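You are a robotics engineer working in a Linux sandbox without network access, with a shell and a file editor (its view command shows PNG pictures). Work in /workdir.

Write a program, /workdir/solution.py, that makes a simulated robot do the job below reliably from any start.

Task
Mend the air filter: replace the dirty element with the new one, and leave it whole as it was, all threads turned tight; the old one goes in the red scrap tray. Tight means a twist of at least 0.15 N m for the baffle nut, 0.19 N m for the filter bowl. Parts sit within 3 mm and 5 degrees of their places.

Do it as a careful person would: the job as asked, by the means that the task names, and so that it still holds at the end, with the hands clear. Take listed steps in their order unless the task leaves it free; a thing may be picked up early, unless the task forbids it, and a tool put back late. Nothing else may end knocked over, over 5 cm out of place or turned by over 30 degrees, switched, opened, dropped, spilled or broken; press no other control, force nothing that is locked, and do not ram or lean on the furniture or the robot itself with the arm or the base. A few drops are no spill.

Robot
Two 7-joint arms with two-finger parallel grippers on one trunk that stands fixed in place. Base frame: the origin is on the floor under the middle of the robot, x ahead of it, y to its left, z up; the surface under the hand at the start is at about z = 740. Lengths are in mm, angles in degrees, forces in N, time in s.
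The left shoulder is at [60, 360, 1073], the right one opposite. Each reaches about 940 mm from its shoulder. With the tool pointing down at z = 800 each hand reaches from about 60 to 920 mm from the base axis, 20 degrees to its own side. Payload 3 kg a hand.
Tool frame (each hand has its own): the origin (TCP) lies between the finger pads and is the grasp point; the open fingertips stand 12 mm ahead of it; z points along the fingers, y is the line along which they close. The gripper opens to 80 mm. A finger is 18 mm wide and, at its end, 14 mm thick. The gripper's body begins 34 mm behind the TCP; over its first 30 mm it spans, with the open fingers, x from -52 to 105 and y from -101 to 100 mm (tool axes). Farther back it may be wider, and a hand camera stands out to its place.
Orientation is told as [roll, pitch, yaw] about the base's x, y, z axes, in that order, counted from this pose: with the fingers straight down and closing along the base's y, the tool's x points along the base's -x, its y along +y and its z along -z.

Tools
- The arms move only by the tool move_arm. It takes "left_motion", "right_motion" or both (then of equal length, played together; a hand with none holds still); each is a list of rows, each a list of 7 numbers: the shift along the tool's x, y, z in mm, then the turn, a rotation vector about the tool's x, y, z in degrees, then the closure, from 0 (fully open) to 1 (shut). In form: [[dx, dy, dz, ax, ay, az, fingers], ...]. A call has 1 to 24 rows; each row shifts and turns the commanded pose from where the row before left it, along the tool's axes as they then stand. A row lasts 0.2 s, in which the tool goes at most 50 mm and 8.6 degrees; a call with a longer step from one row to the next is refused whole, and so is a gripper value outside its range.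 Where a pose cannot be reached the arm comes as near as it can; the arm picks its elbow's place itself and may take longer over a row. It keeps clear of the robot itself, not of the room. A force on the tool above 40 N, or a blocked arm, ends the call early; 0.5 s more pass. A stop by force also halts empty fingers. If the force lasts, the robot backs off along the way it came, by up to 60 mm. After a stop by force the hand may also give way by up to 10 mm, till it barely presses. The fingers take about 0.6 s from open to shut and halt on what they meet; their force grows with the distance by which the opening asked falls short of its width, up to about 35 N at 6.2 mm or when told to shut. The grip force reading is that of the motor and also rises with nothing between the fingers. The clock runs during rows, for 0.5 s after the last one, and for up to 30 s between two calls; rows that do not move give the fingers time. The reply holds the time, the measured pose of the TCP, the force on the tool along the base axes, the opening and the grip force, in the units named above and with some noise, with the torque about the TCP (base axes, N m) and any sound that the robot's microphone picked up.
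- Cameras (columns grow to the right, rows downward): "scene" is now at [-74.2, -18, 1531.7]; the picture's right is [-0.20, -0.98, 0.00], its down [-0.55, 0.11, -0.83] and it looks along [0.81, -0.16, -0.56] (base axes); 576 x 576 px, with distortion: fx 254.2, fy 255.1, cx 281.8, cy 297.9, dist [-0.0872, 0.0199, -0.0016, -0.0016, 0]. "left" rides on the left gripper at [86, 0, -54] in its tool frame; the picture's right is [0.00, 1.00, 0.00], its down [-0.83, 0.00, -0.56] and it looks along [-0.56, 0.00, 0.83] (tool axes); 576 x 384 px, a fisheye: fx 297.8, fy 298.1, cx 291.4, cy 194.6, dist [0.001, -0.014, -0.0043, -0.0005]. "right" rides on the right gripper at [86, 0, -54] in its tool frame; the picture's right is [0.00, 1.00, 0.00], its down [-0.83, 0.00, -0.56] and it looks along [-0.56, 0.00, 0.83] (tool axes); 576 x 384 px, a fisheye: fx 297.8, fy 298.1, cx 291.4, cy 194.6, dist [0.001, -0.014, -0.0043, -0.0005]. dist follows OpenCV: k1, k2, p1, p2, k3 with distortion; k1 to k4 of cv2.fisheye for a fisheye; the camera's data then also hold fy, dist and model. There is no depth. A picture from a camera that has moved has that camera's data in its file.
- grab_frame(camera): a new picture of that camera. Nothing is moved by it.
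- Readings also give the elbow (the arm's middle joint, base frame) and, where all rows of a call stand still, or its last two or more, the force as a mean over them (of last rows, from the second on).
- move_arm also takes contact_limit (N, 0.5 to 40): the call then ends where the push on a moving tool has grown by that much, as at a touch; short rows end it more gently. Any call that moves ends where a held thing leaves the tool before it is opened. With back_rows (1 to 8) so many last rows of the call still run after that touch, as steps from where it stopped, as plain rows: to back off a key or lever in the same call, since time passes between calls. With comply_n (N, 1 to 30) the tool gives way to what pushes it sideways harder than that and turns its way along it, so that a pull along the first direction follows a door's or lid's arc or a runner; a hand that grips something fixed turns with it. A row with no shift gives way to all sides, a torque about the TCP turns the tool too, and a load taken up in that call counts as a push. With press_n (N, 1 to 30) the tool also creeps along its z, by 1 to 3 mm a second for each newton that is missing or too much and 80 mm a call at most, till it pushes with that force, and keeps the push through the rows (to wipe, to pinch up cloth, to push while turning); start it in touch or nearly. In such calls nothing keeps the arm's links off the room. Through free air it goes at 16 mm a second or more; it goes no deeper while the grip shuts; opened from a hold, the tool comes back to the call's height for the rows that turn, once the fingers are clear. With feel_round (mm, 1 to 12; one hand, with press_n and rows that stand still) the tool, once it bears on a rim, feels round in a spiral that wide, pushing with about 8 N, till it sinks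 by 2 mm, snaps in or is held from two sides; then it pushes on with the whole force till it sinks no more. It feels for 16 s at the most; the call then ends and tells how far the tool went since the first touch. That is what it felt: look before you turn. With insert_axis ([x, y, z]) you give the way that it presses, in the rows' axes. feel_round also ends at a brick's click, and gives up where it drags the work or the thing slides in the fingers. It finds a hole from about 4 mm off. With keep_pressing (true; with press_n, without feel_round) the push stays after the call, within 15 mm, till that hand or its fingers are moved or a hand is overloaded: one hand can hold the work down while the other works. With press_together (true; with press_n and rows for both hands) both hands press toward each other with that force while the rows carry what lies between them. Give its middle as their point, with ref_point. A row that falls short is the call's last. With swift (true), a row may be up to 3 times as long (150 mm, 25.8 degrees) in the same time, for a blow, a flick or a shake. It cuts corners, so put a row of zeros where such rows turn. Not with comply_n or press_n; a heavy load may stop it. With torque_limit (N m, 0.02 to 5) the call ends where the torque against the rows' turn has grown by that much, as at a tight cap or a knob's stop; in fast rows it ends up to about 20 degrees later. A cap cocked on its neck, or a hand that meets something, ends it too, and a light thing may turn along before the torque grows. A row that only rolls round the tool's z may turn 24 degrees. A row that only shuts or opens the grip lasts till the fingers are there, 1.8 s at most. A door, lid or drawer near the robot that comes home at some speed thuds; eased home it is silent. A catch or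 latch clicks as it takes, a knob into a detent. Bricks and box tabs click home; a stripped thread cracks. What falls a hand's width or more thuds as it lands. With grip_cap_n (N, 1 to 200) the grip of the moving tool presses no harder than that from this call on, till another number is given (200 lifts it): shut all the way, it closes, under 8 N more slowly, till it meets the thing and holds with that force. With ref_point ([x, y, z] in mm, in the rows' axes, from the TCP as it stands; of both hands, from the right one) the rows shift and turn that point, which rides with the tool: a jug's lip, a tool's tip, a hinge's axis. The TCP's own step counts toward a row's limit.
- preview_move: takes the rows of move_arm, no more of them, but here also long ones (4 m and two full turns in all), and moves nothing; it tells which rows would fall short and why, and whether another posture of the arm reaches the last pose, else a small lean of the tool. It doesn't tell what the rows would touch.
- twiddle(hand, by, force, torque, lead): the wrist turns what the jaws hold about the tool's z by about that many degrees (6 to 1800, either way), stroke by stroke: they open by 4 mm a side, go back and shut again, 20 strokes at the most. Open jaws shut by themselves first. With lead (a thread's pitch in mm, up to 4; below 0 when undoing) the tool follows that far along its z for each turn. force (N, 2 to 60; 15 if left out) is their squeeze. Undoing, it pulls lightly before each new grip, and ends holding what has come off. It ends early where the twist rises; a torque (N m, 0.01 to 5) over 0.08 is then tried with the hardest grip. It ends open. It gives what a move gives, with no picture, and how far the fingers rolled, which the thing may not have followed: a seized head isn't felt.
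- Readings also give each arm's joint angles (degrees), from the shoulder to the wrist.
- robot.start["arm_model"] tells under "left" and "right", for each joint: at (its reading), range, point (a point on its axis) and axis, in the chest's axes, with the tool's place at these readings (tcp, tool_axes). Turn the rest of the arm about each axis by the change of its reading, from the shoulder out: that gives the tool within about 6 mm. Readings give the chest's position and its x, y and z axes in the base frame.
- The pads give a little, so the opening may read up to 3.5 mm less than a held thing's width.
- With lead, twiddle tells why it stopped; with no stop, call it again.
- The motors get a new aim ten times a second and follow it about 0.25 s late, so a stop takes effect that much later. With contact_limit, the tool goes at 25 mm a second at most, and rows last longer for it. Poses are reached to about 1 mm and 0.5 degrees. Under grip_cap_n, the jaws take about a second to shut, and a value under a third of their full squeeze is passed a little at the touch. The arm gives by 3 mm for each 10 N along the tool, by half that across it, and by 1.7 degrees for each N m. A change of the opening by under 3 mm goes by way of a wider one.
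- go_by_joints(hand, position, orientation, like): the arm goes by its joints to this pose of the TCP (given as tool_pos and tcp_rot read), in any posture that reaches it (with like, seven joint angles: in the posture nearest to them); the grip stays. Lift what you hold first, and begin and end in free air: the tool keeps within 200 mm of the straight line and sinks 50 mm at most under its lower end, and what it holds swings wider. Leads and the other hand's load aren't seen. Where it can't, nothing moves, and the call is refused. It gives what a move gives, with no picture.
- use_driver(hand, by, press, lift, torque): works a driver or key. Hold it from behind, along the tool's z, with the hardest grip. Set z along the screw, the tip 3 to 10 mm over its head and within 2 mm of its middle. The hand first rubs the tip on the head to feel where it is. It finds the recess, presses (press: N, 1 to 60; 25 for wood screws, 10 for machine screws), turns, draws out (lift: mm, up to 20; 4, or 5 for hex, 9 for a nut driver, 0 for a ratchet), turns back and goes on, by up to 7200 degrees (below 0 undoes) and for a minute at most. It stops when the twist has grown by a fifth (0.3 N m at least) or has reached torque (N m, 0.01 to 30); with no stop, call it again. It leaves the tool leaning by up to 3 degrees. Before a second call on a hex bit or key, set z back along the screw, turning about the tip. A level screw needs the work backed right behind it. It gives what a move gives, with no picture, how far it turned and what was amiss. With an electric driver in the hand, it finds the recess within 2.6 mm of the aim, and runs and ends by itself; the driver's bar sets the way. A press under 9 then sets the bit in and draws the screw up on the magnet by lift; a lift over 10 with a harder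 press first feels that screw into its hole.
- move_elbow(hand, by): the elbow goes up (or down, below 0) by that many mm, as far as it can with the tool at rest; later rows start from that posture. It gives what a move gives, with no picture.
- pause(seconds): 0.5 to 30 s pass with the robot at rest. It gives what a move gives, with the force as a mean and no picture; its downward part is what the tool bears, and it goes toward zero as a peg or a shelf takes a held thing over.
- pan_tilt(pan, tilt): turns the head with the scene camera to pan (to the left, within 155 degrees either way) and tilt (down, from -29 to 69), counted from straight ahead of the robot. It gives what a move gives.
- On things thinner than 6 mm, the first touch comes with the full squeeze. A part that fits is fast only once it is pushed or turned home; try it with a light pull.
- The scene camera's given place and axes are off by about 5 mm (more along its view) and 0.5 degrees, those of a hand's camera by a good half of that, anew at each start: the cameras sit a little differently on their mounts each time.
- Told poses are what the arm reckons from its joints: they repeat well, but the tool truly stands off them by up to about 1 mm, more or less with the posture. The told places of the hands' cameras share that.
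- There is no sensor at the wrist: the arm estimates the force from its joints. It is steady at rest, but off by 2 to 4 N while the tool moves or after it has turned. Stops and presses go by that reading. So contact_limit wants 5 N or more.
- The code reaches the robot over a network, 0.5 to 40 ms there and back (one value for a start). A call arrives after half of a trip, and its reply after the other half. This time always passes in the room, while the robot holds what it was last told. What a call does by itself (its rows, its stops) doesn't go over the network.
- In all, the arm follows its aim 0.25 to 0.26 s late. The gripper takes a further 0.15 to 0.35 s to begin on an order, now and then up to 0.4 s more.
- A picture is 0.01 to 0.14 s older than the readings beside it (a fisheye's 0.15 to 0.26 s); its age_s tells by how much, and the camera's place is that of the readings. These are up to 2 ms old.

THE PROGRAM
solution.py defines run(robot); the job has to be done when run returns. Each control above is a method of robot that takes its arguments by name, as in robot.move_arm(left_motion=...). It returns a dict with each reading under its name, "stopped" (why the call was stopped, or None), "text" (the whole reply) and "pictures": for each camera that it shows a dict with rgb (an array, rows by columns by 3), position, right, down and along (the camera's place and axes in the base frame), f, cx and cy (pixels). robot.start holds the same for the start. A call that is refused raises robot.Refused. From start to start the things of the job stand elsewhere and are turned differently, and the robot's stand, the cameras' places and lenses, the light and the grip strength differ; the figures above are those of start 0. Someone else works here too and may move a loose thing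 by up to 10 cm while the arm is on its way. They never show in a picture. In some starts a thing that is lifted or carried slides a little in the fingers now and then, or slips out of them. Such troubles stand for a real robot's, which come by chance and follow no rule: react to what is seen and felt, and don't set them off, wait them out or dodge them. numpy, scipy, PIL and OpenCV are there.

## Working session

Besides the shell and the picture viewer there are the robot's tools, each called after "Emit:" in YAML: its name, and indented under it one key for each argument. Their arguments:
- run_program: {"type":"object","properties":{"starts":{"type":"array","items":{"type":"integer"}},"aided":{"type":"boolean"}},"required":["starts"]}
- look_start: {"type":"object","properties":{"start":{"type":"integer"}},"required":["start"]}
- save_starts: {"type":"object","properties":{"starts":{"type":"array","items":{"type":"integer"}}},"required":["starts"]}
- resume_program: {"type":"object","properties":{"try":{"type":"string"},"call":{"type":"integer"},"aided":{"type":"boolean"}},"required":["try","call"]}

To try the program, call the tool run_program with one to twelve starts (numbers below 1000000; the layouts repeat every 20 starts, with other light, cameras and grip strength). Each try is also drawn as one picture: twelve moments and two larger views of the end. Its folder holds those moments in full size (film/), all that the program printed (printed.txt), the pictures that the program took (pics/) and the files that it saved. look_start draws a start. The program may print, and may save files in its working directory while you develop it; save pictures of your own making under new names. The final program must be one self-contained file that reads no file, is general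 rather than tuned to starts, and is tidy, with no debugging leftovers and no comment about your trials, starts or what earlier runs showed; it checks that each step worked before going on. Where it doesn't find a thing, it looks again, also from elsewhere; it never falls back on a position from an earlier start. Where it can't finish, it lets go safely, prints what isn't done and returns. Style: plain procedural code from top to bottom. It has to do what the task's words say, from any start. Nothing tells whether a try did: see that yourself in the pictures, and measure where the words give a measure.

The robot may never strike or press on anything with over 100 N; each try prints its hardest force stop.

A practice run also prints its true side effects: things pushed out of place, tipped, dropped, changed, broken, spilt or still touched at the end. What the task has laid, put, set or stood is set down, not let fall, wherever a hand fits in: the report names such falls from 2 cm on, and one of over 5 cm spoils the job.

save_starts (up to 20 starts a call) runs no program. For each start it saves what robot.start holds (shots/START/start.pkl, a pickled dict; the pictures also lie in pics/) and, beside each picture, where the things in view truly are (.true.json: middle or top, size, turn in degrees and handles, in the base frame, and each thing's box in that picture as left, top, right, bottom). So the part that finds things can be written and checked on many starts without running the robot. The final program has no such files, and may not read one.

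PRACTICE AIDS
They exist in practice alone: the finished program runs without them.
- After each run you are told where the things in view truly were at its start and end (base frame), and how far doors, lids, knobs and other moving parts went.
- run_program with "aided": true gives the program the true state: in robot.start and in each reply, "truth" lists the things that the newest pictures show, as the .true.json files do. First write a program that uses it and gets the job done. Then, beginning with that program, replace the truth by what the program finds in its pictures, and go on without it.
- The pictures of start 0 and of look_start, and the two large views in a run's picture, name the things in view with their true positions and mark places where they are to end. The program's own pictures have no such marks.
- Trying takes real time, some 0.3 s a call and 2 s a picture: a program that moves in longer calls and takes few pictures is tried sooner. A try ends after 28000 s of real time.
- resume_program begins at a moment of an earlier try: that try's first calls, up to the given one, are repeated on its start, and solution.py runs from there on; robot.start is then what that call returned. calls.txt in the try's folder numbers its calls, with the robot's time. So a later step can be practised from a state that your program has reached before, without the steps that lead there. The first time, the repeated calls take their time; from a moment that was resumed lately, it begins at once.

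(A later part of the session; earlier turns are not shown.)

Emit:
run_program:
  starts: [21,22,23,26,28,31,36,38]
  aided: true

```text
start 21: the program ran to its end; ended at 271 s after 259 calls; force stops 0; side effects: none; picture: runs/049_start21/film.png
truly, at the start (base frame, mm): new element middle [600.0, 409.0, 758.0], turned -154.0 degrees; baffle nut middle [653.0, 60.0, 851.0], turned -90.0 degrees; filter bowl middle [653.0, 60.0, 839.0], turned -90.0 degrees; dirty element middle [653.0, 60.0, 825.0], turned -90.0 degrees; red scrap tray top [665.0, -177.0, 745.0], turned -123.0 degrees; white spares tray middle [638.0, 263.0, 747.0], turned -64.0 degrees; red scrap tray middle [665.0, -177.0, 752.0], turned -123.0 degrees; orange t-shirt middle [651.0, 591.0, 780.0], its own corners (two of the hem, then the upper outer ends) [[696.0, 532.0, 745.0], [648.0, 568.0, 745.0], [658.0, 690.0, 745.0], [735.0, 553.0, 745.0]], the middle of its top edge [645.0, 616.0, 801.0], 17% lying open; shirt basket middle [650.0, 595.0, 765.0], turned -90.0 degrees; blue t-shirt middle [652.0, -469.0, 780.0], its own corners (two of the hem, then the upper outer ends) [[697.0, -528.0, 745.0], [648.0, -492.0, 745.0], [659.0, -370.0, 745.0], [735.0, -507.0, 745.0]], the middle of its top edge [645.0, -444.0, 801.0], 17% lying open; leaflet middle [887.0, 38.0, 873.0], turned -84.0 degrees; filter head middle [653.0, 60.0, 795.0], turned -90.0 degrees; shirt basket middle [650.0, -465.0, 765.0], turned -90.0 degrees
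truly, at the end (base frame, mm): new element middle [600.0, 409.0, 758.0], turned -154.0 degrees; baffle nut middle [653.0, 60.0, 851.0], turned -90.0 degrees; filter bowl middle [560.0, 62.0, 771.0], turned -92.0 degrees; dirty element middle [653.0, 60.0, 825.0], turned -90.0 degrees; red scrap tray top [665.0, -177.0, 745.0], turned -123.0 degrees; blue t-shirt middle [652.0, -469.0, 780.0], its own corners (two of the hem, then the upper outer ends) [[697.0, -528.0, 745.0], [648.0, -492.0, 745.0], [659.0, -370.0, 745.0], [735.0, -507.0, 745.0]], the middle of its top edge [645.0, -444.0, 801.0], 17% lying open; orange t-shirt middle [651.0, 591.0, 780.0], its own corners (two of the hem, then the upper outer ends) [[696.0, 532.0, 745.0], [648.0, 568.0, 745.0], [658.0, 690.0, 745.0], [735.0, 553.0, 745.0]], the middle of its top edge [645.0, 616.0, 801.0], 17% lying open; shirt basket middle [650.0, -465.0, 765.0], turned -90.0 degrees; shirt basket middle [650.0, 595.0, 765.0], turned -90.0 degrees; white spares tray middle [638.0, 263.0, 747.0], turned -64.0 degrees
DROP 61 fil 32 [-93   2  31] t 106
Stopped: the filter bowl keeps getting away. Not done: take off the filter bowl; take off the baffle nut; put the dirty element in the red tray; fit the new element; screw the baffle nut tight; screw the filter bowl tight; see that the dirty element is still in the red tray.

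start 22: the program ran to its end; ended at 845 s after 604 calls; force stops 0; side effects: none; picture: runs/049_start22/film.png
truly, at the start (base frame, mm): new element middle [646.0, 321.0, 758.0], turned 92.0 degrees; baffle nut middle [603.0, 10.0, 851.0], turned -90.0 degrees; filter bowl middle [603.0, 10.0, 839.0], turned -90.0 degrees; dirty element middle [603.0, 10.0, 825.0], turned -90.0 degrees; red scrap tray top [594.0, -219.0, 745.0], turned -93.0 degrees; red scrap tray middle [594.0, -219.0, 752.0], turned -93.0 degrees; white spares tray middle [586.0, 284.0, 747.0], turned -67.0 degrees; filter head middle [603.0, 10.0, 795.0], turned -90.0 degrees; orange t-shirt middle [602.0, 541.0, 780.0], its own corners (two of the hem, then the upper outer ends) [[646.0, 482.0, 745.0], [598.0, 518.0, 745.0], [609.0, 640.0, 745.0], [685.0, 502.0, 745.0]], the middle of its top edge [595.0, 566.0, 801.0], 17% lying open; leaflet middle [843.0, 50.0, 873.0], turned -78.0 degrees; shirt basket middle [600.0, 545.0, 765.0], turned -90.0 degrees; blue t-shirt middle [602.0, -519.0, 780.0], its own corners (two of the hem, then the upper outer ends) [[646.0, -578.0, 745.0], [598.0, -542.0, 745.0], [609.0, -420.0, 745.0], [685.0, -558.0, 745.0]], the middle of its top edge [595.0, -494.0, 801.0], 17% lying open; shirt basket middle [600.0, -515.0, 765.0], turned -90.0 degrees; folded blue t-shirt middle [853.0, -483.0, 771.0], turned -89.0 degrees; folded blue t-shirt middle [861.0, -478.0, 750.0], turned -91.0 degrees
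truly, at the end (base frame, mm): new element middle [604.0, 10.0, 825.0], turned 61.0 degrees; baffle nut middle [554.0, 68.0, 763.0], turned -30.0 degrees; filter bowl middle [444.0, 10.0, 786.0], turned -78.0 degrees; dirty element middle [593.0, -220.0, 763.0], turned -90.0 degrees; red scrap tray top [594.0, -219.0, 745.0], turned -93.0 degrees; blue t-shirt middle [602.0, -519.0, 780.0], its own corners (two of the hem, then the upper outer ends) [[646.0, -578.0, 745.0], [598.0, -542.0, 745.0], [609.0, -420.0, 745.0], [685.0, -558.0, 745.0]], the middle of its top edge [595.0, -494.0, 801.0], 17% lying open; orange t-shirt middle [602.0, 541.0, 780.0], its own corners (two of the hem, then the upper outer ends) [[646.0, 482.0, 745.0], [598.0, 518.0, 745.0], [609.0, 640.0, 745.0], [685.0, 502.0, 745.0]], the middle of its top edge [595.0, 566.0, 801.0], 17% lying open; shirt basket middle [600.0, -515.0, 765.0], turned -90.0 degrees; shirt basket middle [600.0, 545.0, 765.0], turned -90.0 degrees; white spares tray middle [586.0, 284.0, 747.0], turned -67.0 degrees; red scrap tray middle [594.0, -219.0, 752.0], turned -93.0 degrees
DROP 61 fil 95 [-115    0   46] t 0
DROP 143 baf 96 [-76  88   8] t 0
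DROP 255 new 90 [ 13 120  13] t 90
DROP 354 baf 76 [-49  57  23] t 0
Stopped: the baffle nut is nowhere to be seen. Not done: screw the baffle nut tight; screw the filter bowl tight; see that the dirty element is still in the red tray.

start 23: the program ran to its end; ended at 683 s after 507 calls; force stops 0; side effects: none; picture: runs/049_start23/film.png
truly, at the start (base frame, mm): new element middle [422.0, 283.0, 758.0], turned -123.0 degrees; baffle nut middle [603.0, 110.0, 851.0], turned -90.0 degrees; filter bowl middle [603.0, 110.0, 839.0], turned -90.0 degrees; dirty element middle [603.0, 110.0, 825.0], turned -90.0 degrees; red scrap tray top [568.0, -187.0, 745.0], turned -78.0 degrees; white spares tray middle [611.0, 359.0, 747.0], turned -97.0 degrees; red scrap tray middle [568.0, -187.0, 752.0], turned -78.0 degrees; filter head middle [603.0, 110.0, 795.0], turned -90.0 degrees; leaflet middle [807.0, 102.0, 873.0], turned -95.0 degrees; blue t-shirt middle [602.0, -419.0, 780.0], its own corners (two of the hem, then the upper outer ends) [[647.0, -478.0, 745.0], [598.0, -442.0, 745.0], [609.0, -320.0, 745.0], [685.0, -457.0, 745.0]], the middle of its top edge [595.0, -394.0, 801.0], 17% lying open; shirt basket middle [600.0, -415.0, 765.0], turned -90.0 degrees; orange t-shirt middle [601.0, 641.0, 780.0], its own corners (two of the hem, then the upper outer ends) [[646.0, 582.0, 745.0], [598.0, 618.0, 745.0], [608.0, 740.0, 745.0], [685.0, 603.0, 745.0]], the middle of its top edge [595.0, 666.0, 801.0], 17% lying open
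truly, at the end (base frame, mm): new element middle [415.0, 143.0, 753.0], turned 89.0 degrees; baffle nut middle [344.0, -69.0, 748.0], turned -81.0 degrees; filter bowl middle [447.0, 46.0, 786.0], turned -106.0 degrees; dirty element middle [568.0, -188.0, 763.0], turned -136.0 degrees; red scrap tray top [568.0, -187.0, 745.0], turned -78.0 degrees; blue t-shirt middle [602.0, -419.0, 780.0], its own corners (two of the hem, then the upper outer ends) [[647.0, -478.0, 745.0], [598.0, -442.0, 745.0], [609.0, -320.0, 745.0], [685.0, -457.0, 745.0]], the middle of its top edge [595.0, -394.0, 801.0], 17% lying open; shirt basket middle [600.0, -415.0, 765.0], turned -90.0 degrees; orange t-shirt middle [601.0, 641.0, 780.0], its own corners (two of the hem, then the upper outer ends) [[646.0, 582.0, 745.0], [598.0, 618.0, 745.0], [608.0, 740.0, 745.0], [685.0, 603.0, 745.0]], the middle of its top edge [595.0, 666.0, 801.0], 17% lying open; shirt basket middle [600.0, 645.0, 765.0], turned -90.0 degrees; white spares tray middle [611.0, 359.0, 747.0], turned -97.0 degrees; red scrap tray middle [568.0, -187.0, 752.0], turned -78.0 degrees
DROP 61 fil 63 [-149  -30   25] t 92
DROP 225 dir 87 [  20 -113   13] t 90
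DROP 327 new 48 [-187   33   13] t 90
Stopped: the new element keeps getting away. Not done: fit the new element; screw the baffle nut tight; screw the filter bowl tight; see that the dirty element is still in the red tray.

start 26: the program ran to its end; ended at 828 s after 616 calls; force stops 1, the hardest at 40 N; side effects: none; picture: runs/049_start26/film.png
truly, at the start (base frame, mm): new element middle [517.0, 157.0, 758.0], turned 9.0 degrees; baffle nut middle [603.0, 60.0, 851.0], turned -90.0 degrees; filter bowl middle [603.0, 60.0, 839.0], turned -90.0 degrees; dirty element middle [603.0, 60.0, 825.0], turned -90.0 degrees; red scrap tray top [570.0, -193.0, 745.0], turned -89.0 degrees; white spares tray middle [622.0, 321.0, 747.0], turned -90.0 degrees; filter head middle [603.0, 60.0, 795.0], turned -90.0 degrees; red scrap tray middle [570.0, -193.0, 752.0], turned -89.0 degrees; leaflet middle [818.0, 118.0, 873.0], turned -93.0 degrees; blue t-shirt middle [602.0, -469.0, 780.0], its own corners (two of the hem, then the upper outer ends) [[646.0, -528.0, 745.0], [598.0, -492.0, 745.0], [609.0, -370.0, 745.0], [685.0, -508.0, 745.0]], the middle of its top edge [595.0, -444.0, 801.0], 17% lying open; shirt basket middle [600.0, -465.0, 765.0], turned -90.0 degrees
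truly, at the end (base frame, mm): new element middle [604.0, 60.0, 825.0], turned 29.0 degrees; baffle nut middle [409.0, 130.0, 755.0], turned -141.0 degrees; filter bowl middle [411.0, 50.0, 765.0], turned 13.0 degrees; dirty element middle [569.0, -194.0, 763.0], turned 154.0 degrees; red scrap tray top [570.0, -193.0, 745.0], turned -89.0 degrees; blue t-shirt middle [602.0, -469.0, 780.0], its own corners (two of the hem, then the upper outer ends) [[646.0, -528.0, 745.0], [598.0, -492.0, 745.0], [609.0, -370.0, 745.0], [685.0, -508.0, 745.0]], the middle of its top edge [595.0, -444.0, 801.0], 17% lying open; orange t-shirt middle [602.0, 591.0, 780.0], its own corners (two of the hem, then the upper outer ends) [[646.0, 532.0, 745.0], [598.0, 568.0, 745.0], [609.0, 690.0, 745.0], [685.0, 552.0, 745.0]], the middle of its top edge [595.0, 616.0, 801.0], 17% lying open; shirt basket middle [600.0, -465.0, 765.0], turned -90.0 degrees; shirt basket middle [600.0, 595.0, 765.0], turned -90.0 degrees; white spares tray middle [622.0, 321.0, 747.0], turned -90.0 degrees; red scrap tray middle [570.0, -193.0, 752.0], turned -89.0 degrees
DROP 61 fil 90 [-98 -36  46] t 0
DROP 144 baf 26 [-118    6    8] t 180
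DROP 283 dir 46 [-102 -154   13] t 90
DROP 404 baf 67 [-193   70   15] t 103
Stopped: the baffle nut keeps getting away. Not done: screw the baffle nut tight; screw the filter bowl tight; see that the dirty element is still in the red tray.

start 28: the program ran to its end; ended at 1259 s after 932 calls; force stops 0; side effects: none; picture: runs/049_start28/film.png
truly, at the start (base frame, mm): new element middle [699.0, 128.0, 758.0], turned 136.0 degrees; baffle nut middle [703.0, 10.0, 851.0], turned -90.0 degrees; filter bowl middle [703.0, 10.0, 839.0], turned -90.0 degrees; dirty element middle [703.0, 10.0, 825.0], turned -90.0 degrees; red scrap tray top [722.0, -262.0, 745.0], turned -72.0 degrees; white spares tray middle [678.0, 273.0, 747.0], turned -79.0 degrees; filter head middle [703.0, 10.0, 795.0], turned -90.0 degrees; red scrap tray middle [722.0, -262.0, 752.0], turned -72.0 degrees; leaflet middle [933.0, 69.0, 873.0], turned -82.0 degrees
truly, at the end (base frame, mm): new element middle [703.0, 10.0, 825.0], turned -155.0 degrees; baffle nut middle [703.0, 10.0, 851.0], turned 154.0 degrees; filter bowl middle [440.0, 6.0, 765.0], turned -97.0 degrees; dirty element middle [723.0, -262.0, 763.0], turned 6.0 degrees; red scrap tray top [722.0, -262.0, 745.0], turned -72.0 degrees; blue t-shirt middle [702.0, -519.0, 780.0], its own corners (two of the hem, then the upper outer ends) [[746.0, -578.0, 745.0], [698.0, -542.0, 745.0], [709.0, -420.0, 745.0], [785.0, -558.0, 745.0]], the middle of its top edge [695.0, -494.0, 801.0], 17% lying open; orange t-shirt middle [702.0, 541.0, 780.0], its own corners (two of the hem, then the upper outer ends) [[746.0, 482.0, 745.0], [698.0, 518.0, 745.0], [709.0, 640.0, 745.0], [785.0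, 502.0, 745.0]], the middle of its top edge [695.0, 566.0, 801.0], 17% lying open; shirt basket middle [700.0, -515.0, 765.0], turned -90.0 degrees; shirt basket middle [700.0, 545.0, 765.0], turned -90.0 degrees
DROP 61 fil 73 [-89   0  46] t 0
DROP 143 baf 30 [ -26 -146    8] t 0
DROP 196 dir 20 [   3 -122   13] t 90
DROP 334 baf 90 [-106  -70   15] t 103
DROP 567 fil 40 [-263   -3   25] t 92
Stopped: the filter bowl keeps getting away. Not done: screw the filter bowl tight; see that the dirty element is still in the red tray.

start 31: the program ran to its end; ended at 840 s after 608 calls; force stops 1, the hardest at 40 N; side effects: none; picture: runs/049_start31/film.png
truly, at the start (base frame, mm): new element middle [687.0, 171.0, 758.0], turned 129.0 degrees; baffle nut middle [753.0, 60.0, 851.0], turned -90.0 degrees; filter bowl middle [753.0, 60.0, 839.0], turned -90.0 degrees; dirty element middle [753.0, 60.0, 825.0], turned -90.0 degrees; red scrap tray top [725.0, -196.0, 745.0], turned -109.0 degrees; white spares tray middle [732.0, 346.0, 747.0], turned -70.0 degrees; red scrap tray middle [725.0, -196.0, 752.0], turned -109.0 degrees; filter head middle [753.0, 60.0, 795.0], turned -90.0 degrees
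truly, at the end (base frame, mm): new element middle [687.0, 171.0, 758.0], turned 129.0 degrees; baffle nut middle [682.0, 96.0, 755.0], turned 148.0 degrees; filter bowl middle [594.0, 19.0, 786.0], turned 96.0 degrees; dirty element middle [754.0, 60.0, 825.0], turned -90.0 degrees; red scrap tray top [725.0, -196.0, 745.0], turned -109.0 degrees; blue t-shirt middle [752.0, -468.0, 780.0], its own corners (two of the hem, then the upper outer ends) [[797.0, -528.0, 745.0], [748.0, -492.0, 745.0], [759.0, -370.0, 745.0], [835.0, -507.0, 745.0]], the middle of its top edge [745.0, -444.0, 801.0], 17% lying open; orange t-shirt middle [751.0, 592.0, 780.0], its own corners (two of the hem, then the upper outer ends) [[796.0, 532.0, 745.0], [748.0, 568.0, 745.0], [758.0, 690.0, 745.0], [835.0, 553.0, 745.0]], the middle of its top edge [745.0, 616.0, 801.0], 17% lying open; shirt basket middle [750.0, -465.0, 765.0], turned -90.0 degrees
DROP 63 fil 79 [-95 -24  46] t 0
DROP 146 baf 81 [-71  35  15] t 31
Stopped: the baffle nut keeps getting away. Not done: take off the baffle nut; put the dirty element in the red tray; fit the new element; screw the baffle nut tight; screw the filter bowl tight; see that the dirty element is still in the red tray.

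start 36: the program ran to its end; ended at 432 s after 335 calls; force stops 0; side effects: af old was dropped, not set down; picture: runs/049_start36/film.png
truly, at the start (base frame, mm): new element middle [658.0, 46.0, 758.0], turned 167.0 degrees; baffle nut middle [753.0, -90.0, 851.0], turned -90.0 degrees; filter bowl middle [753.0, -90.0, 839.0], turned -90.0 degrees; dirty element middle [753.0, -90.0, 825.0], turned -90.0 degrees; red scrap tray top [719.0, -335.0, 745.0], turned -112.0 degrees; white spares tray middle [753.0, 181.0, 747.0], turned -87.0 degrees; red scrap tray middle [719.0, -335.0, 752.0], turned -112.0 degrees; orange t-shirt middle [752.0, 442.0, 780.0], its own corners (two of the hem, then the upper outer ends) [[796.0, 382.0, 745.0], [748.0, 418.0, 745.0], [758.0, 540.0, 745.0], [835.0, 403.0, 745.0]], the middle of its top edge [745.0, 466.0, 801.0], 17% lying open
truly, at the end (base frame, mm): new element middle [658.0, 46.0, 758.0], turned 167.0 degrees; baffle nut middle [493.0, -30.0, 748.0], turned -57.0 degrees; filter bowl middle [588.0, -143.0, 786.0], turned -56.0 degrees; dirty element middle [673.0, -229.0, 753.0], turned -49.0 degrees; red scrap tray top [719.0, -336.0, 745.0], turned -112.0 degrees; orange t-shirt middle [752.0, 442.0, 780.0], its own corners (two of the hem, then the upper outer ends) [[796.0, 382.0, 745.0], [748.0, 418.0, 745.0], [758.0, 540.0, 745.0], [835.0, 403.0, 745.0]], the middle of its top edge [745.0, 466.0, 801.0], 17% lying open; shirt basket middle [750.0, 445.0, 765.0], turned -90.0 degrees
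DROP 133 dir 53 [ -80 -139   13] t 90
Stopped: the dirty element keeps getting away. Not done: put the dirty element in the red tray; fit the new element; screw the baffle nut tight; screw the filter bowl tight; see that the dirty element is still in the red tray.

start 38: the program ran to its end; ended at 488 s after 398 calls; force stops 0; side effects: none; picture: runs/049_start38/film.png
truly, at the start (base frame, mm): new element middle [634.0, 190.0, 763.0], turned -112.0 degrees; baffle nut middle [653.0, -90.0, 851.0], turned -90.0 degrees; filter bowl middle [653.0, -90.0, 839.0], turned -90.0 degrees; dirty element middle [653.0, -90.0, 825.0], turned -90.0 degrees; red scrap tray top [618.0, -371.0, 745.0], turned -64.0 degrees; white spares tray middle [654.0, 167.0, 747.0], turned -93.0 degrees; filter head middle [653.0, -90.0, 795.0], turned -90.0 degrees; red scrap tray middle [618.0, -371.0, 752.0], turned -64.0 degrees; leaflet middle [867.0, -68.0, 873.0], turned -82.0 degrees
truly, at the end (base frame, mm): new element middle [634.0, 190.0, 763.0], turned -112.0 degrees; baffle nut middle [474.0, 69.0, 748.0], turned 154.0 degrees; filter bowl middle [497.0, -84.0, 786.0], turned -65.0 degrees; dirty element middle [472.0, -188.0, 753.0], turned -89.0 degrees; red scrap tray top [618.0, -371.0, 745.0], turned -64.0 degrees; orange t-shirt middle [652.0, 441.0, 780.0], its own corners (two of the hem, then the upper outer ends) [[696.0, 382.0, 745.0], [648.0, 418.0, 745.0], [659.0, 540.0, 745.0], [735.0, 402.0, 745.0]], the middle of its top edge [645.0, 466.0, 801.0], 17% lying open; red scrap tray middle [618.0, -371.0, 752.0], turned -64.0 degrees; blue t-shirt middle [652.0, -619.0, 780.0], its own corners (two of the hem, then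 the upper outer ends) [[696.0, -678.0, 745.0], [648.0, -642.0, 745.0], [659.0, -520.0, 745.0], [735.0, -658.0, 745.0]], the middle of its top edge [645.0, -594.0, 801.0], 17% lying open; shirt basket middle [650.0, 445.0, 765.0], turned -90.0 degrees; shirt basket middle [650.0, -615.0, 765.0], turned -90.0 degrees
DROP 61 fil 89 [-97   0  46] t 0
DROP 142 baf 78 [-94 -23   8] t 0
DROP 179 dir 25 [  85 -238   13] t 90
Stopped: the dirty element keeps getting away. Not done: put the dirty element in the red tray; fit the new element; screw the baffle nut tight; screw the filter bowl tight; see that the dirty element is still in the red tray.
```

```bash
cd /workdir; ls; wc -l parts/*.py; cat parts/a_head.py parts/b_vision.py
```

```text
__pycache__
body.txt
build.sh
clean.py
crop.py
ed.py
ev.py
lg.sh
lib0.py
lying.pkl
mkresume.py
mont.py
motion1.py
parts
parts_v1
parts_v2
parts_v3
parts_v4
pics
runs
shots
slips.py
smont.py
snaps.py
solution.py
solution_041.py
spots.py
start0
t1.py
t10.py
t11.py
t12.py
t13.py
t14.py
t15.py
t16.py
t2.py
t3.py
t4.py
t5.py
t6.py
t7.py
t8.py
t9.py
tq.py
tr.py
tw.sh
vis0.py
vis1.py
   69 parts/a_head.py
  256 parts/b_vision.py
  135 parts/c_motion.py
   21 parts/chaos.py
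  474 parts/d_job.py
   47 parts/dev.py
   11 parts/test.py
 1013 total
"""Replace the air filter's element.

The bowl and the baffle nut are unscrewed and stood on the bench, the dirty
element goes into the red tray, the new one onto the stud, and nut and bowl are
screwed tight again. Lengths are in mm, angles in degrees. A thing's place is
the x, y and z of the point under its middle (base frame), then its tilt and,
if it has toppled, the direction from its top to its foot.
"""
from contextlib import suppress
from types import SimpleNamespace

import cv2
import numpy as np
from scipy import ndimage
from scipy.optimize import least_squares
from scipy.spatial.transform import Rotation

BENCH = 740.0
TRAY_FLOOR = BENCH + 5
PLATE_UNDERSIDE = BENCH + 3
PLATE_TOP = BENCH + 13
TRAVEL_HEIGHT = BENCH + 175     # an empty hand clears the whole filter
LOOK_HEIGHT = BENCH + 290       # an empty hand clears the leaflet
PLATE_HALF = np.array([55.0, 70.0])
TRAY_HALF = np.array([55.0, 65.0])
TRAY_HEIGHT = 25.0
LEAFLET_BEHIND = 150            # the leaflet stands about so far behind the filter
LEAFLET_HALF = 240
BASKETS_ASIDE = 395             # the baskets begin about so far to either side of the filter

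SIDE = {"left": 1, "right": -1}
REACH = 765.0                   # from the shoulder, level, with the tool down
SIDEWAYS = 520.0                # a hand goes no farther to its own side, clear of the walls
ACROSS = 210.0                  # and no farther to the other side, clear of the idle hand
WRIST_MIDDLE = -45.0            # the middle of the last joint's range
STROKE = 280.0                  # how far the wrist rolls in one go, at most
SLIDE = 25.0                    # how far a held part may have slid down in the fingers
CAMERA_TO_TCP = np.array([0.0, 41.0, 93.0])     # in a hand camera's own axes

# The hand as boxes: the middle's offset ahead, half length, half width, underside's height over the TCP.
HAND_BOXES = [(0, 12, 48, -12), (0, 35, 101, 34), (-60, 45, 35, 34)]

# Where a hand goes to look round, from the filter.
LOOKOUTS = np.array([[-110, 200], [-110, -200], [-230, 0], [20, 330], [20, -330], [0, 0], [-280, 300], [-280, -300]])

BOWL, NUT, DIRTY, NEW, TRAY = "filter bowl", "baffle nut", "dirty element", "new element", "red tray"

# Heights over the part's foot: grip is where it is held, tip_grip where it is held to be stood up.
# Heights of its foot: seat in the filter, carry clear of everything even if it slides in the fingers.
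# rings: (radius, height) of the circles that bound its telling colour; tilts: how it can come to rest.
# A thread is run down with a grip of squeeze (N), then nudged on by so many degrees until it is tight (N m).
ELEMENT = SimpleNamespace(width=26, height=36, grip=28, tip_grip=31, tip_lean=55, seat=BENCH + 67, carry=BENCH + 130,
                          rings=[(13, 0), (13, 36)], tilts=[0, 90], bore=4.8, pitch=0, turns=0)
PARTS = {
    BOWL: SimpleNamespace(width=48, height=93, grip=64, tip_grip=60, tip_lean=68, seat=BENCH + 52, carry=BENCH + 145,
                          rings=[(26, 0), (26, 16)], tilts=[0, 92, -92], drain=81,
                          pitch=2, turns=2, tight=0.19, squeeze=13, nudge=2),
    NUT: SimpleNamespace(width=26, height=16, grip=17, tip_grip=12, tip_lean=47, seat=BENCH + 103, carry=BENCH + 130,
                         rings=[(16, 0), (16, 2), (13, 15), (12, 16)], tilts=[0, 103, -103, 180],
                         pitch=1, turns=6, tight=0.15, squeeze=30, nudge=7),
    DIRTY: ELEMENT,
    NEW: ELEMENT,
}

WAYS = np.array([[np.cos(a), np.sin(a)] for a in np.radians(np.arange(0, 360, 15))])
STILL = np.zeros(6)
CORNERS = np.array([[-1, -1], [-1, 1], [1, 1], [1, -1]])


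# ---------------------------------------------------------------- pictures

def spin(yaw):
    """The matrix of a turn in the plane."""
    c, s = np.cos(np.radians(yaw)), np.sin(np.radians(yaw))
    return np.array([[c, -s], [s, c]])


def gap(a, b):
    """The level distance between two points."""
    return float(np.hypot(a[0] - b[0], a[1] - b[1]))


def at_height(xy, z):
    return np.concatenate([xy, np.full(xy.shape[:-1] + (1,), float(z))], -1)


def upright(xy, z):
    return np.r_[xy[:2], z, 0, 0]


def grid(x0, x1, y0, y1, step):
    return np.stack(np.mgrid[x0:x1:step, y0:y1:step], -1).astype(float)


def camera_axes(pic):
    return np.array([pic["right"], pic["down"], pic["along"]])


def project(pic, points):
    """The pixels at which points of the base frame show."""
    x, y, z = np.moveaxis((points - pic["position"]) @ camera_axes(pic).T, -1, 0)
    k = pic["dist"]
    if pic["model"] == "fisheye":
        r = np.hypot(x, y) + 1e-9
        t = np.minimum(np.arctan2(r, z), 1.4)
        scale = t * np.polyval([*k[::-1], 1], t * t) / r
    else:
        z = np.maximum(z, 1.0)
        scale = np.polyval([k[4], k[1], k[0], 1], np.minimum((x * x + y * y) / z ** 2, 4)) / z
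    return np.stack([pic["f"] * x * scale + pic["cx"], pic["fy"] * y * scale + pic["cy"]], -1)


def on_level(pic, pixels, z):
    """Where a hand camera's lines of sight through these pixels come down to the height z."""
    xy = (pixels - [pic["cx"], pic["cy"]]) / [pic["f"], pic["fy"]]
    t = r = np.linalg.norm(xy, axis=-1, keepdims=True) + 1e-9
    for _ in range(8):
        t = r / np.polyval([*pic["dist"][::-1], 1], t * t)
    rays = np.concatenate([xy / r * np.sin(t), np.cos(t)], -1) @ camera_axes(pic)
    return pic["position"] + rays * ((z - pic["position"][2]) / np.minimum(rays[..., 2], -0.01))[..., None]


def remount(pic, mount):
    """The picture with its camera shifted (mount[:3]) and turned (mount[3:]) in its own axes."""
    axes = camera_axes(pic)
    right, down, along = Rotation.from_rotvec(mount[3:], degrees=True).as_matrix() @ axes
    return dict(pic, position=pic["position"] + mount[:3] @ axes, right=right, down=down, along=along)


def tones_at(pic, points):
    """The picture's tones at a table of points; NaN where they are out of view."""
    pixels = project(pic, points).astype(np.float32)
    return cv2.remap(pic["tone"], pixels[..., 0], pixels[..., 1], cv2.INTER_LINEAR, borderValue=(np.nan,) * 3)


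def develop(pic):
    """Add the tone: the log of each pixel's colour over the bench's, which is free of light and colour cast."""
    light = np.log(cv2.GaussianBlur(pic["rgb"].astype(np.float32), (0, 0), 0.6) + 4)
    pic = dict(pic, position=np.array(pic["position"], float), tone=light)
    seen = tones_at(pic, at_height(grid(300, 800, -500, 500, 10), BENCH)).reshape(-1, 3)
    seen = seen[np.isfinite(seen[:, 0])]
    seen = seen[np.argsort(seen.sum(1))]
    return dict(pic, tone=light - np.median(seen[int(0.45 * len(seen)):int(0.85 * len(seen))], 0))


def is_green(tone, least):
    r, g, b = np.moveaxis(tone, -1, 0)
    return (g < -0.3) & (g - r > least) & (np.abs(b - g) < 0.15)


def spot_plate(pics):
    """The rough x, y and yaw of the filter's green plate, or None."""
    points = at_height(grid(300, 950, -450, 450, 4), PLATE_TOP)
    views = [tones_at(pic, points) for pic in pics]
    count = np.maximum(sum(view[..., 1] > -2.5 for view in views), 1)
    green = sum(is_green(view, 0.1) for view in views) / count
    light = sum(view.min(-1) > -0.3 for view in views) / count
    best, plate = 0.25, None
    for yaw in range(-90, 90, 10):
        outside = (np.abs(grid(-120, 121, -120, 121, 4) @ spin(yaw)) - PLATE_HALF).max(-1)
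        border, around = (outside > -20) & (outside < 0), (outside > 2) & (outside < 22)
        score = cv2.filter2D(green, -1, border / border.sum()) * cv2.filter2D(light, -1, around / around.sum())
        if score.max() > best:
            best, plate = score.max(), np.array([*points.reshape(-1, 3)[score.argmax(), :2], yaw])
    return plate


def plate_edges(pic, plate, within):
    """Points of the plate's outline near where it is expected: rows of column, row, height, axis, sign."""
    edges = []
    across = np.arange(-within - 4, within + 4.01, 0.25)
    for axis, sign in ((0, -1), (0, 1), (1, -1), (1, 1)):
        outward, along = spin(plate[2])[:, axis] * sign, spin(plate[2])[:, 1 - axis]
        z = PLATE_UNDERSIDE if (pic["position"][:2] - plate[:2]) @ outward > PLATE_HALF[axis] else PLATE_TOP
        steps = np.arange(8 - PLATE_HALF[1 - axis], PLATE_HALF[1 - axis] - 7, 4)
        lines = at_height(plate[:2] + steps[:, None, None] * along + (PLATE_HALF[axis] + across)[:, None] * outward, z)
        for line, tone in zip(lines, tones_at(pic, lines)):
            if np.isfinite(tone).all():
                grey = tone.mean(1)
                i = 16 + ndimage.gaussian_filter1d(np.exp(grey), 3, order=1)[16:-16].argmax()
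                if is_green(tone[i - 16:i - 8].mean(0), 0.05) and grey[i + 12] > max(-0.6, grey[i - 12] + 0.2):
                    edges.append([*project(pic, line[i]), z, axis, sign])
    return np.array(edges).reshape(-1, 5)


def edge_misses(guess, pics, edges, play):
    """How far the edge points lie off the guessed plate (guess[:3]), seen with the guessed mount (guess[3:])."""
    misses = [guess[3:] / play]
    for pic, points in zip(pics, edges):
        seen = on_level(remount(pic, guess[3:]), points[:, :2], points[:, 2])
        local = (seen[:, :2] - guess[:2]) @ spin(guess[2])
        axis = points[:, 3].astype(int)
        misses.append(local[np.arange(len(axis)), axis] * points[:, 4] - PLATE_HALF[axis])
    return np.concatenate(misses)


def fit_plate(pics, plate):
    """The plate's exact x, y and yaw, followed by the camera's mount error (from several views), or None."""
    guess = np.r_[plate, np.zeros(6)]
    play = np.array([4, 4, 5, 0.4, 0.4, 0.4]) * (1 if len(pics) > 1 else 0.001)
    for within in (14, 4):
        edges = [plate_edges(remount(pic, guess[3:]), guess[:3], within) for pic in pics]
        fit = least_squares(edge_misses, guess, args=(pics, edges, play), loss="soft_l1", f_scale=0.5)
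        guess = fit.x
    axes = np.concatenate(edges)[np.abs(fit.fun[6:]) < 1, 3]
    return guess if min(np.sum(axes == 0), np.sum(axes == 1)) >= 15 * len(pics) else None


def likeness(tone, name, tilt=0):
    """Over 1 where a tone has the thing's telling colour; upright, the new element is told by its dark bore."""
    r, g, b = np.moveaxis(tone, -1, 0)
    if name == BOWL:
        return np.minimum((b - r) / 0.28, (b - g) / 0.15)
    if name == NUT:
        return -g / 0.55
    if name == DIRTY:
        return (r - g) / 0.15 * (g - b > 0.5 * (r - g))
    if name == TRAY:
        return (r - g) / 0.3
    if tilt:
        white = np.clip(128 + 150 * cv2.GaussianBlur(b + 2 * (b - r), (0, 0), 1), 0, 255)
        return (white - cv2.medianBlur(white.astype(np.uint8), 81)) / 13
    return (cv2.morphologyEx(g, cv2.MORPH_CLOSE, np.ones((31, 31))) - g) / 0.33


def shape_of(name, tilt):
    """Points round what tells the thing, as it rests with its top tipped so far toward the robot."""
    if name == TRAY:
        return np.concatenate([at_height(CORNERS * TRAY_HALF, z) for z in (0, TRAY_HEIGHT)])
    part = PARTS[name]
    if name == NEW and not tilt:
        return at_height(part.bore * WAYS, part.height)
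    shape = np.concatenate([at_height(radius * WAYS, z - part.height / 2) for radius, z in part.rings])
    shape = Rotation.from_euler("y", -tilt, degrees=True).apply(shape)
    shape[:, 2] -= shape[:, 2].min()
    return shape[shape[:, 2] > 0.7 * part.width] if name == NEW else shape


def outline_misses(guess, pic, shape, level, extents):
    """How far a shape at the guessed x, y and yaw stands out of a blob all round, less the blur, in pixels."""
    points = np.c_[guess[:2] + shape[:, :2] @ spin(guess[2]).T, level + shape[:, 2]]
    misses = (project(pic, points) @ WAYS.T).max(0) - extents
    return misses - np.clip(np.median(misses), -0.5, 1.5)


def match_blobs(pic, mask, shape, level):
    """The x, y, yaw and misfit of each blob of the mask that has the outline of this shape on this level."""
    matches = []
    size = np.ptp(shape, axis=0).max()
    for contour in cv2.findContours(mask.astype(np.uint8), cv2.RETR_LIST, cv2.CHAIN_APPROX_NONE)[0]:
        is_cut = np.any((contour == 0) | (contour + 1 == mask.shape[::-1]))
        if is_cut or cv2.contourArea(contour, oriented=True) > -5:
            continue
        middle = on_level(pic, contour[:, 0].mean(0), level + shape[:, 2].mean())
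        allowed = 0.7 + 0.03 * size * pic["f"] / np.linalg.norm(middle - pic["position"])
        guess, data = np.r_[middle[:2], 0], (pic, shape, level, (contour[:, 0] @ WAYS.T).max(0))
        if gap(middle, pic["position"]) < 500 and abs(outline_misses(guess, *data).mean()) < 3 * allowed:
            guess[2] = min(range(0, 180, 5), key=lambda yaw: outline_misses(np.r_[guess[:2], yaw], *data).std())
            fit = least_squares(outline_misses, guess, args=data, loss="soft_l1", max_nfev=30)
            if np.percentile(np.abs(fit.fun), 80) < allowed:
                matches.append(np.r_[fit.x, fit.cost])
    return matches


def looks_right(pic, name, place):
    """Whether the rest of the part shows as well: the bowl's glass and dark drain, the new element's pale body."""
    xy, (level, tilt, heading) = place[:2], place[2:]
    if name == BOWL and tilt:
        body, drain = (tones_at(pic, at_height(xy + spin(heading) @ [x, 0] + grid(-9, 10, -9, 10, 3), level + 23))
                       for x in (0, PARTS[BOWL].height / 2 - PARTS[BOWL].drain))
        glassy = (body[..., 1] > -0.5) & (body[..., 2] - body[..., 0] > 0.025)
        return glassy.mean() > 0.6 and drain.max(-1).min() < -0.55
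    if name == NEW:
        face = tones_at(pic, at_height(xy + 9 * WAYS[None], level + (ELEMENT.width - 3 if tilt else ELEMENT.height)))
        ground = tones_at(pic, at_height(xy + np.array([35 * WAYS, 50 * WAYS]), level))
        plain = (ground.min(-1) > -0.5) & (np.ptp(ground, axis=-1) < 0.2)
        return face.min() > -0.6 and np.ptp(face[..., 1]) < (0.5 if tilt else 0.25) and plain.mean() > 0.5
    return True


def sightings(pic, name, level, tilts=(0,)):
    """The places on this level where the picture shows something like this thing, at one of these tilts."""
    matches, places = [], []
    for tilt in tilts:
        like, shape = likeness(pic["tone"], name, tilt), shape_of(name, tilt)
        matches += [(misfit, x, y, level, abs(tilt), yaw + 180 * (tilt < 0))
                    for least in (1, 1.4, 1.9) for x, y, yaw, misfit in match_blobs(pic, like > least, shape, level)]
    for _, *place in sorted(matches):
        if all(gap(place, at) > 8 for at in places) and looks_right(pic, name, np.array(place)):
            places.append(np.array(place))
    return places


def can_stand(plate, place):
    """Whether a thing can stand there: not far aside or on the leaflet, and at the plate's height only on it."""
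    ahead, aside = place[:2] - plate[:2]
    on_plate = np.all(np.abs((place[:2] - plate[:2]) @ spin(plate[2])) < PLATE_HALF)
    on_leaflet = ahead > LEAFLET_BEHIND - 30 and abs(aside) < LEAFLET_HALF
    return abs(place[1]) < SIDEWAYS and on_plate == (place[2] == PLATE_TOP) and not on_leaflet


def seen_in_both(first, second, name, plate, tilts):
    """The place at which two pictures from different points agree on the thing, or None."""
    best, place = 3, None
    for level, doubt in ((BENCH, 0), (TRAY_FLOOR, 0.6), (PLATE_TOP, 0.6)):
        firsts = [at for at in sightings(first, name, level, tilts) if can_stand(plate, at)] if doubt < best else []
        for at in sightings(second, name, level, tilts) if firsts else []:
            miss = doubt + min(gap(at, other) for other in firsts)
            if miss < best:
                best, place = miss, at
    return place


def shows_in_tray(pic, name, tray):
    """Whether the picture shows the part in the tray that stands at this place, upright or not."""
    tone = tones_at(pic, at_height(tray[:2] + grid(-50, 51, -60, 61, 1) @ spin(tray[4]).T, TRAY_FLOOR + 13))
    return np.sum(likeness(tone, name) > 1) > 0.5 * PARTS[name].width ** 2


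def is_bare(pic, xy):
    """Whether the picture shows nothing but bench round this point."""
    tone = tones_at(pic, at_height(xy + grid(-45, 46, -45, 46, 3), BENCH))
    return bool(np.abs(tone).max() < 0.35 and np.ptp(tone.mean(-1)) < 0.25)
```

```bash
cd /workdir; cat parts/c_motion.py
```

```text
# ---------------------------------------------------------------- moving the hand in use

def reading(job, name):
    return np.array(job.now[f"{job.hand}_{name}"], float)


def tool_axes(yaw, pitch, roll):
    return Rotation.from_euler("xyz", [roll, pitch, yaw], degrees=True).as_matrix() @ np.diag([-1.0, 1.0, -1.0])


def tool_angles(job):
    """The tool's yaw, counted on past half a turn as the wrist stands, its pitch and its roll."""
    roll, pitch, yaw = reading(job, "tcp_rot")
    rough = SIDE[job.hand] * reading(job, "joint angles")[6]
    return np.array([rough + (yaw - rough + 180) % 360 - 180, pitch, roll])


def stroke_start(job, way):
    """The yaw from which the wrist can roll a whole stroke clockwise (way 1) or anticlockwise (way -1)."""
    to_middle = SIDE[job.hand] * (WRIST_MIDDLE - reading(job, "joint angles")[6])
    return tool_angles(job)[0] + to_middle + way * STROKE / 2


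def shoulder(hand):
    return np.array([60.0, 360.0 * SIDE[hand]])


def within_reach(hand, point):
    """The x and y nearest to this point that the hand reaches safely."""
    xy = np.array([point[0], SIDE[hand] * np.clip(SIDE[hand] * point[1], -ACROSS, SIDEWAYS)])
    return shoulder(hand) + (xy - shoulder(hand)) * min(1, REACH / gap(xy, shoulder(hand)))


def reaches(hand, *points):
    return all(gap(point, within_reach(hand, point)) < 1 for point in points)


def play(job, steps, **options):
    """Play steps (shift and turn) with the fingers as last set. True if nothing stopped them."""
    rows = [[*map(float, step), 1 - job.opening / 80] for step in steps]
    for i in range(0, len(rows), 24):
        job.now = job.robot.move_arm(**{f"{job.hand}_motion": rows[i:i + 24]}, **options)
        if job.now["stopped"]:
            return False
    return True


def set_fingers(job, opening, squeeze=200):
    job.opening = min(opening, 80)
    play(job, [STILL], grip_cap_n=squeeze)


def holds(job, name):
    return job.opening == 0 and abs(reading(job, "grip_width") - PARTS[name].width - 1) < 5.5


def glide(job, xy, z, yaw=None, lean=0, step=40, **options):
    """Go straight to this point, the fingers down or leaning so that the camera's side rises. True on arriving."""
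    start, goal = tool_angles(job), np.r_[xy[:2], z]
    shift = goal - reading(job, "tool_pos")
    turn = np.array([start[0] if yaw is None else yaw, lean, 0]) - start
    count = int(max(np.linalg.norm(shift) / step, np.linalg.norm(turn) / 8)) + 1
    axes = [tool_axes(*(start + turn * i / count)) for i in range(count + 1)]
    steps = [np.r_[a.T @ shift / count, Rotation.from_matrix(a.T @ b).as_rotvec(degrees=True)]
             for a, b in zip(axes, axes[1:])]
    return play(job, steps, **options) and np.linalg.norm(goal - reading(job, "tool_pos")) < 12


def twist_steps(angle, pitch=0, step=23.5):
    """Steps that roll the tool clockwise, seen from above, following a thread of this pitch."""
    count = int(abs(angle) / step) + 1
    return [[0, 0, pitch * angle / 360 / count, 0, 0, angle / count]] * count


def roll_to(job, yaw):
    return play(job, twist_steps(tool_angles(job)[0] - yaw))


def straighten_arm(job):
    """Raise the hand high over the bench and take up the posture in which the arm began."""
    if glide(job, reading(job, "tool_pos"), LOOK_HEIGHT, step=20) and roll_to(job, 0):
        with suppress(job.robot.Refused):
            job.now = job.robot.go_by_joints(hand=job.hand, position=reading(job, "tool_pos").tolist(),
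                                             orientation=[0, 0, 0], like=job.robot.start[f"{job.hand}_joint angles"])


def travel(job, xy, z, yaw=0):
    """Rise clear of the things on the bench, untwist the arm if need be, and go to this point. True on arriving."""
    if abs(reading(job, "joint angles")[2]) > 55:
        straighten_arm(job)
    here, clear = reading(job, "tool_pos"), min(z, TRAVEL_HEIGHT)
    if here[2] < clear - 5 and not glide(job, here, clear, step=25):
        return False
    if abs(tool_angles(job)[0] - yaw) > 70 and not roll_to(job, yaw):
        return False
    return glide(job, xy, z, yaw, step=40 if job.opening else 20)


def feel_down(job, xy, z, lean=0):
    """Sink slowly to this height or until something is touched, in two legs to stay on the line."""
    if reading(job, "tool_pos")[2] > z + 25 and not glide(job, xy, z + 15, lean=lean, step=5, contact_limit=7):
        return False
    return glide(job, xy, z, lean=lean, step=3, contact_limit=7)


def look(job):
    """A picture from the hand's camera at rest, placed by the TCP's reading so that seeing and moving agree."""
    job.now = job.robot.pause(seconds=0.5)
    pic = job.robot.grab_frame(camera=job.hand)["pictures"][job.hand]
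    pic = dict(pic, position=reading(job, "tool_pos") - CAMERA_TO_TCP @ camera_axes(pic))
    return remount(develop(pic), job.mounts.get(job.hand, np.zeros(6)))


def look_from_above(job, xy):
    travel(job, within_reach(job.hand, xy), LOOK_HEIGHT)
    return look(job)


def stand_aside(job):
    travel(job, [400, 490 * SIDE[job.hand]], LOOK_HEIGHT)


def switch_to(job, hand):
    if hand != job.hand:
        stand_aside(job)
        job.hand, job.opening = hand, 80


def use_hand(job, *points):
    """Go on with a hand that reaches all these points, or else with the one nearer to the first."""
    able = [hand for hand in SIDE if reaches(hand, *points)]
    if job.hand not in able:
        switch_to(job, min(able or SIDE, key=lambda hand: gap(points[0], shoulder(hand))))
```

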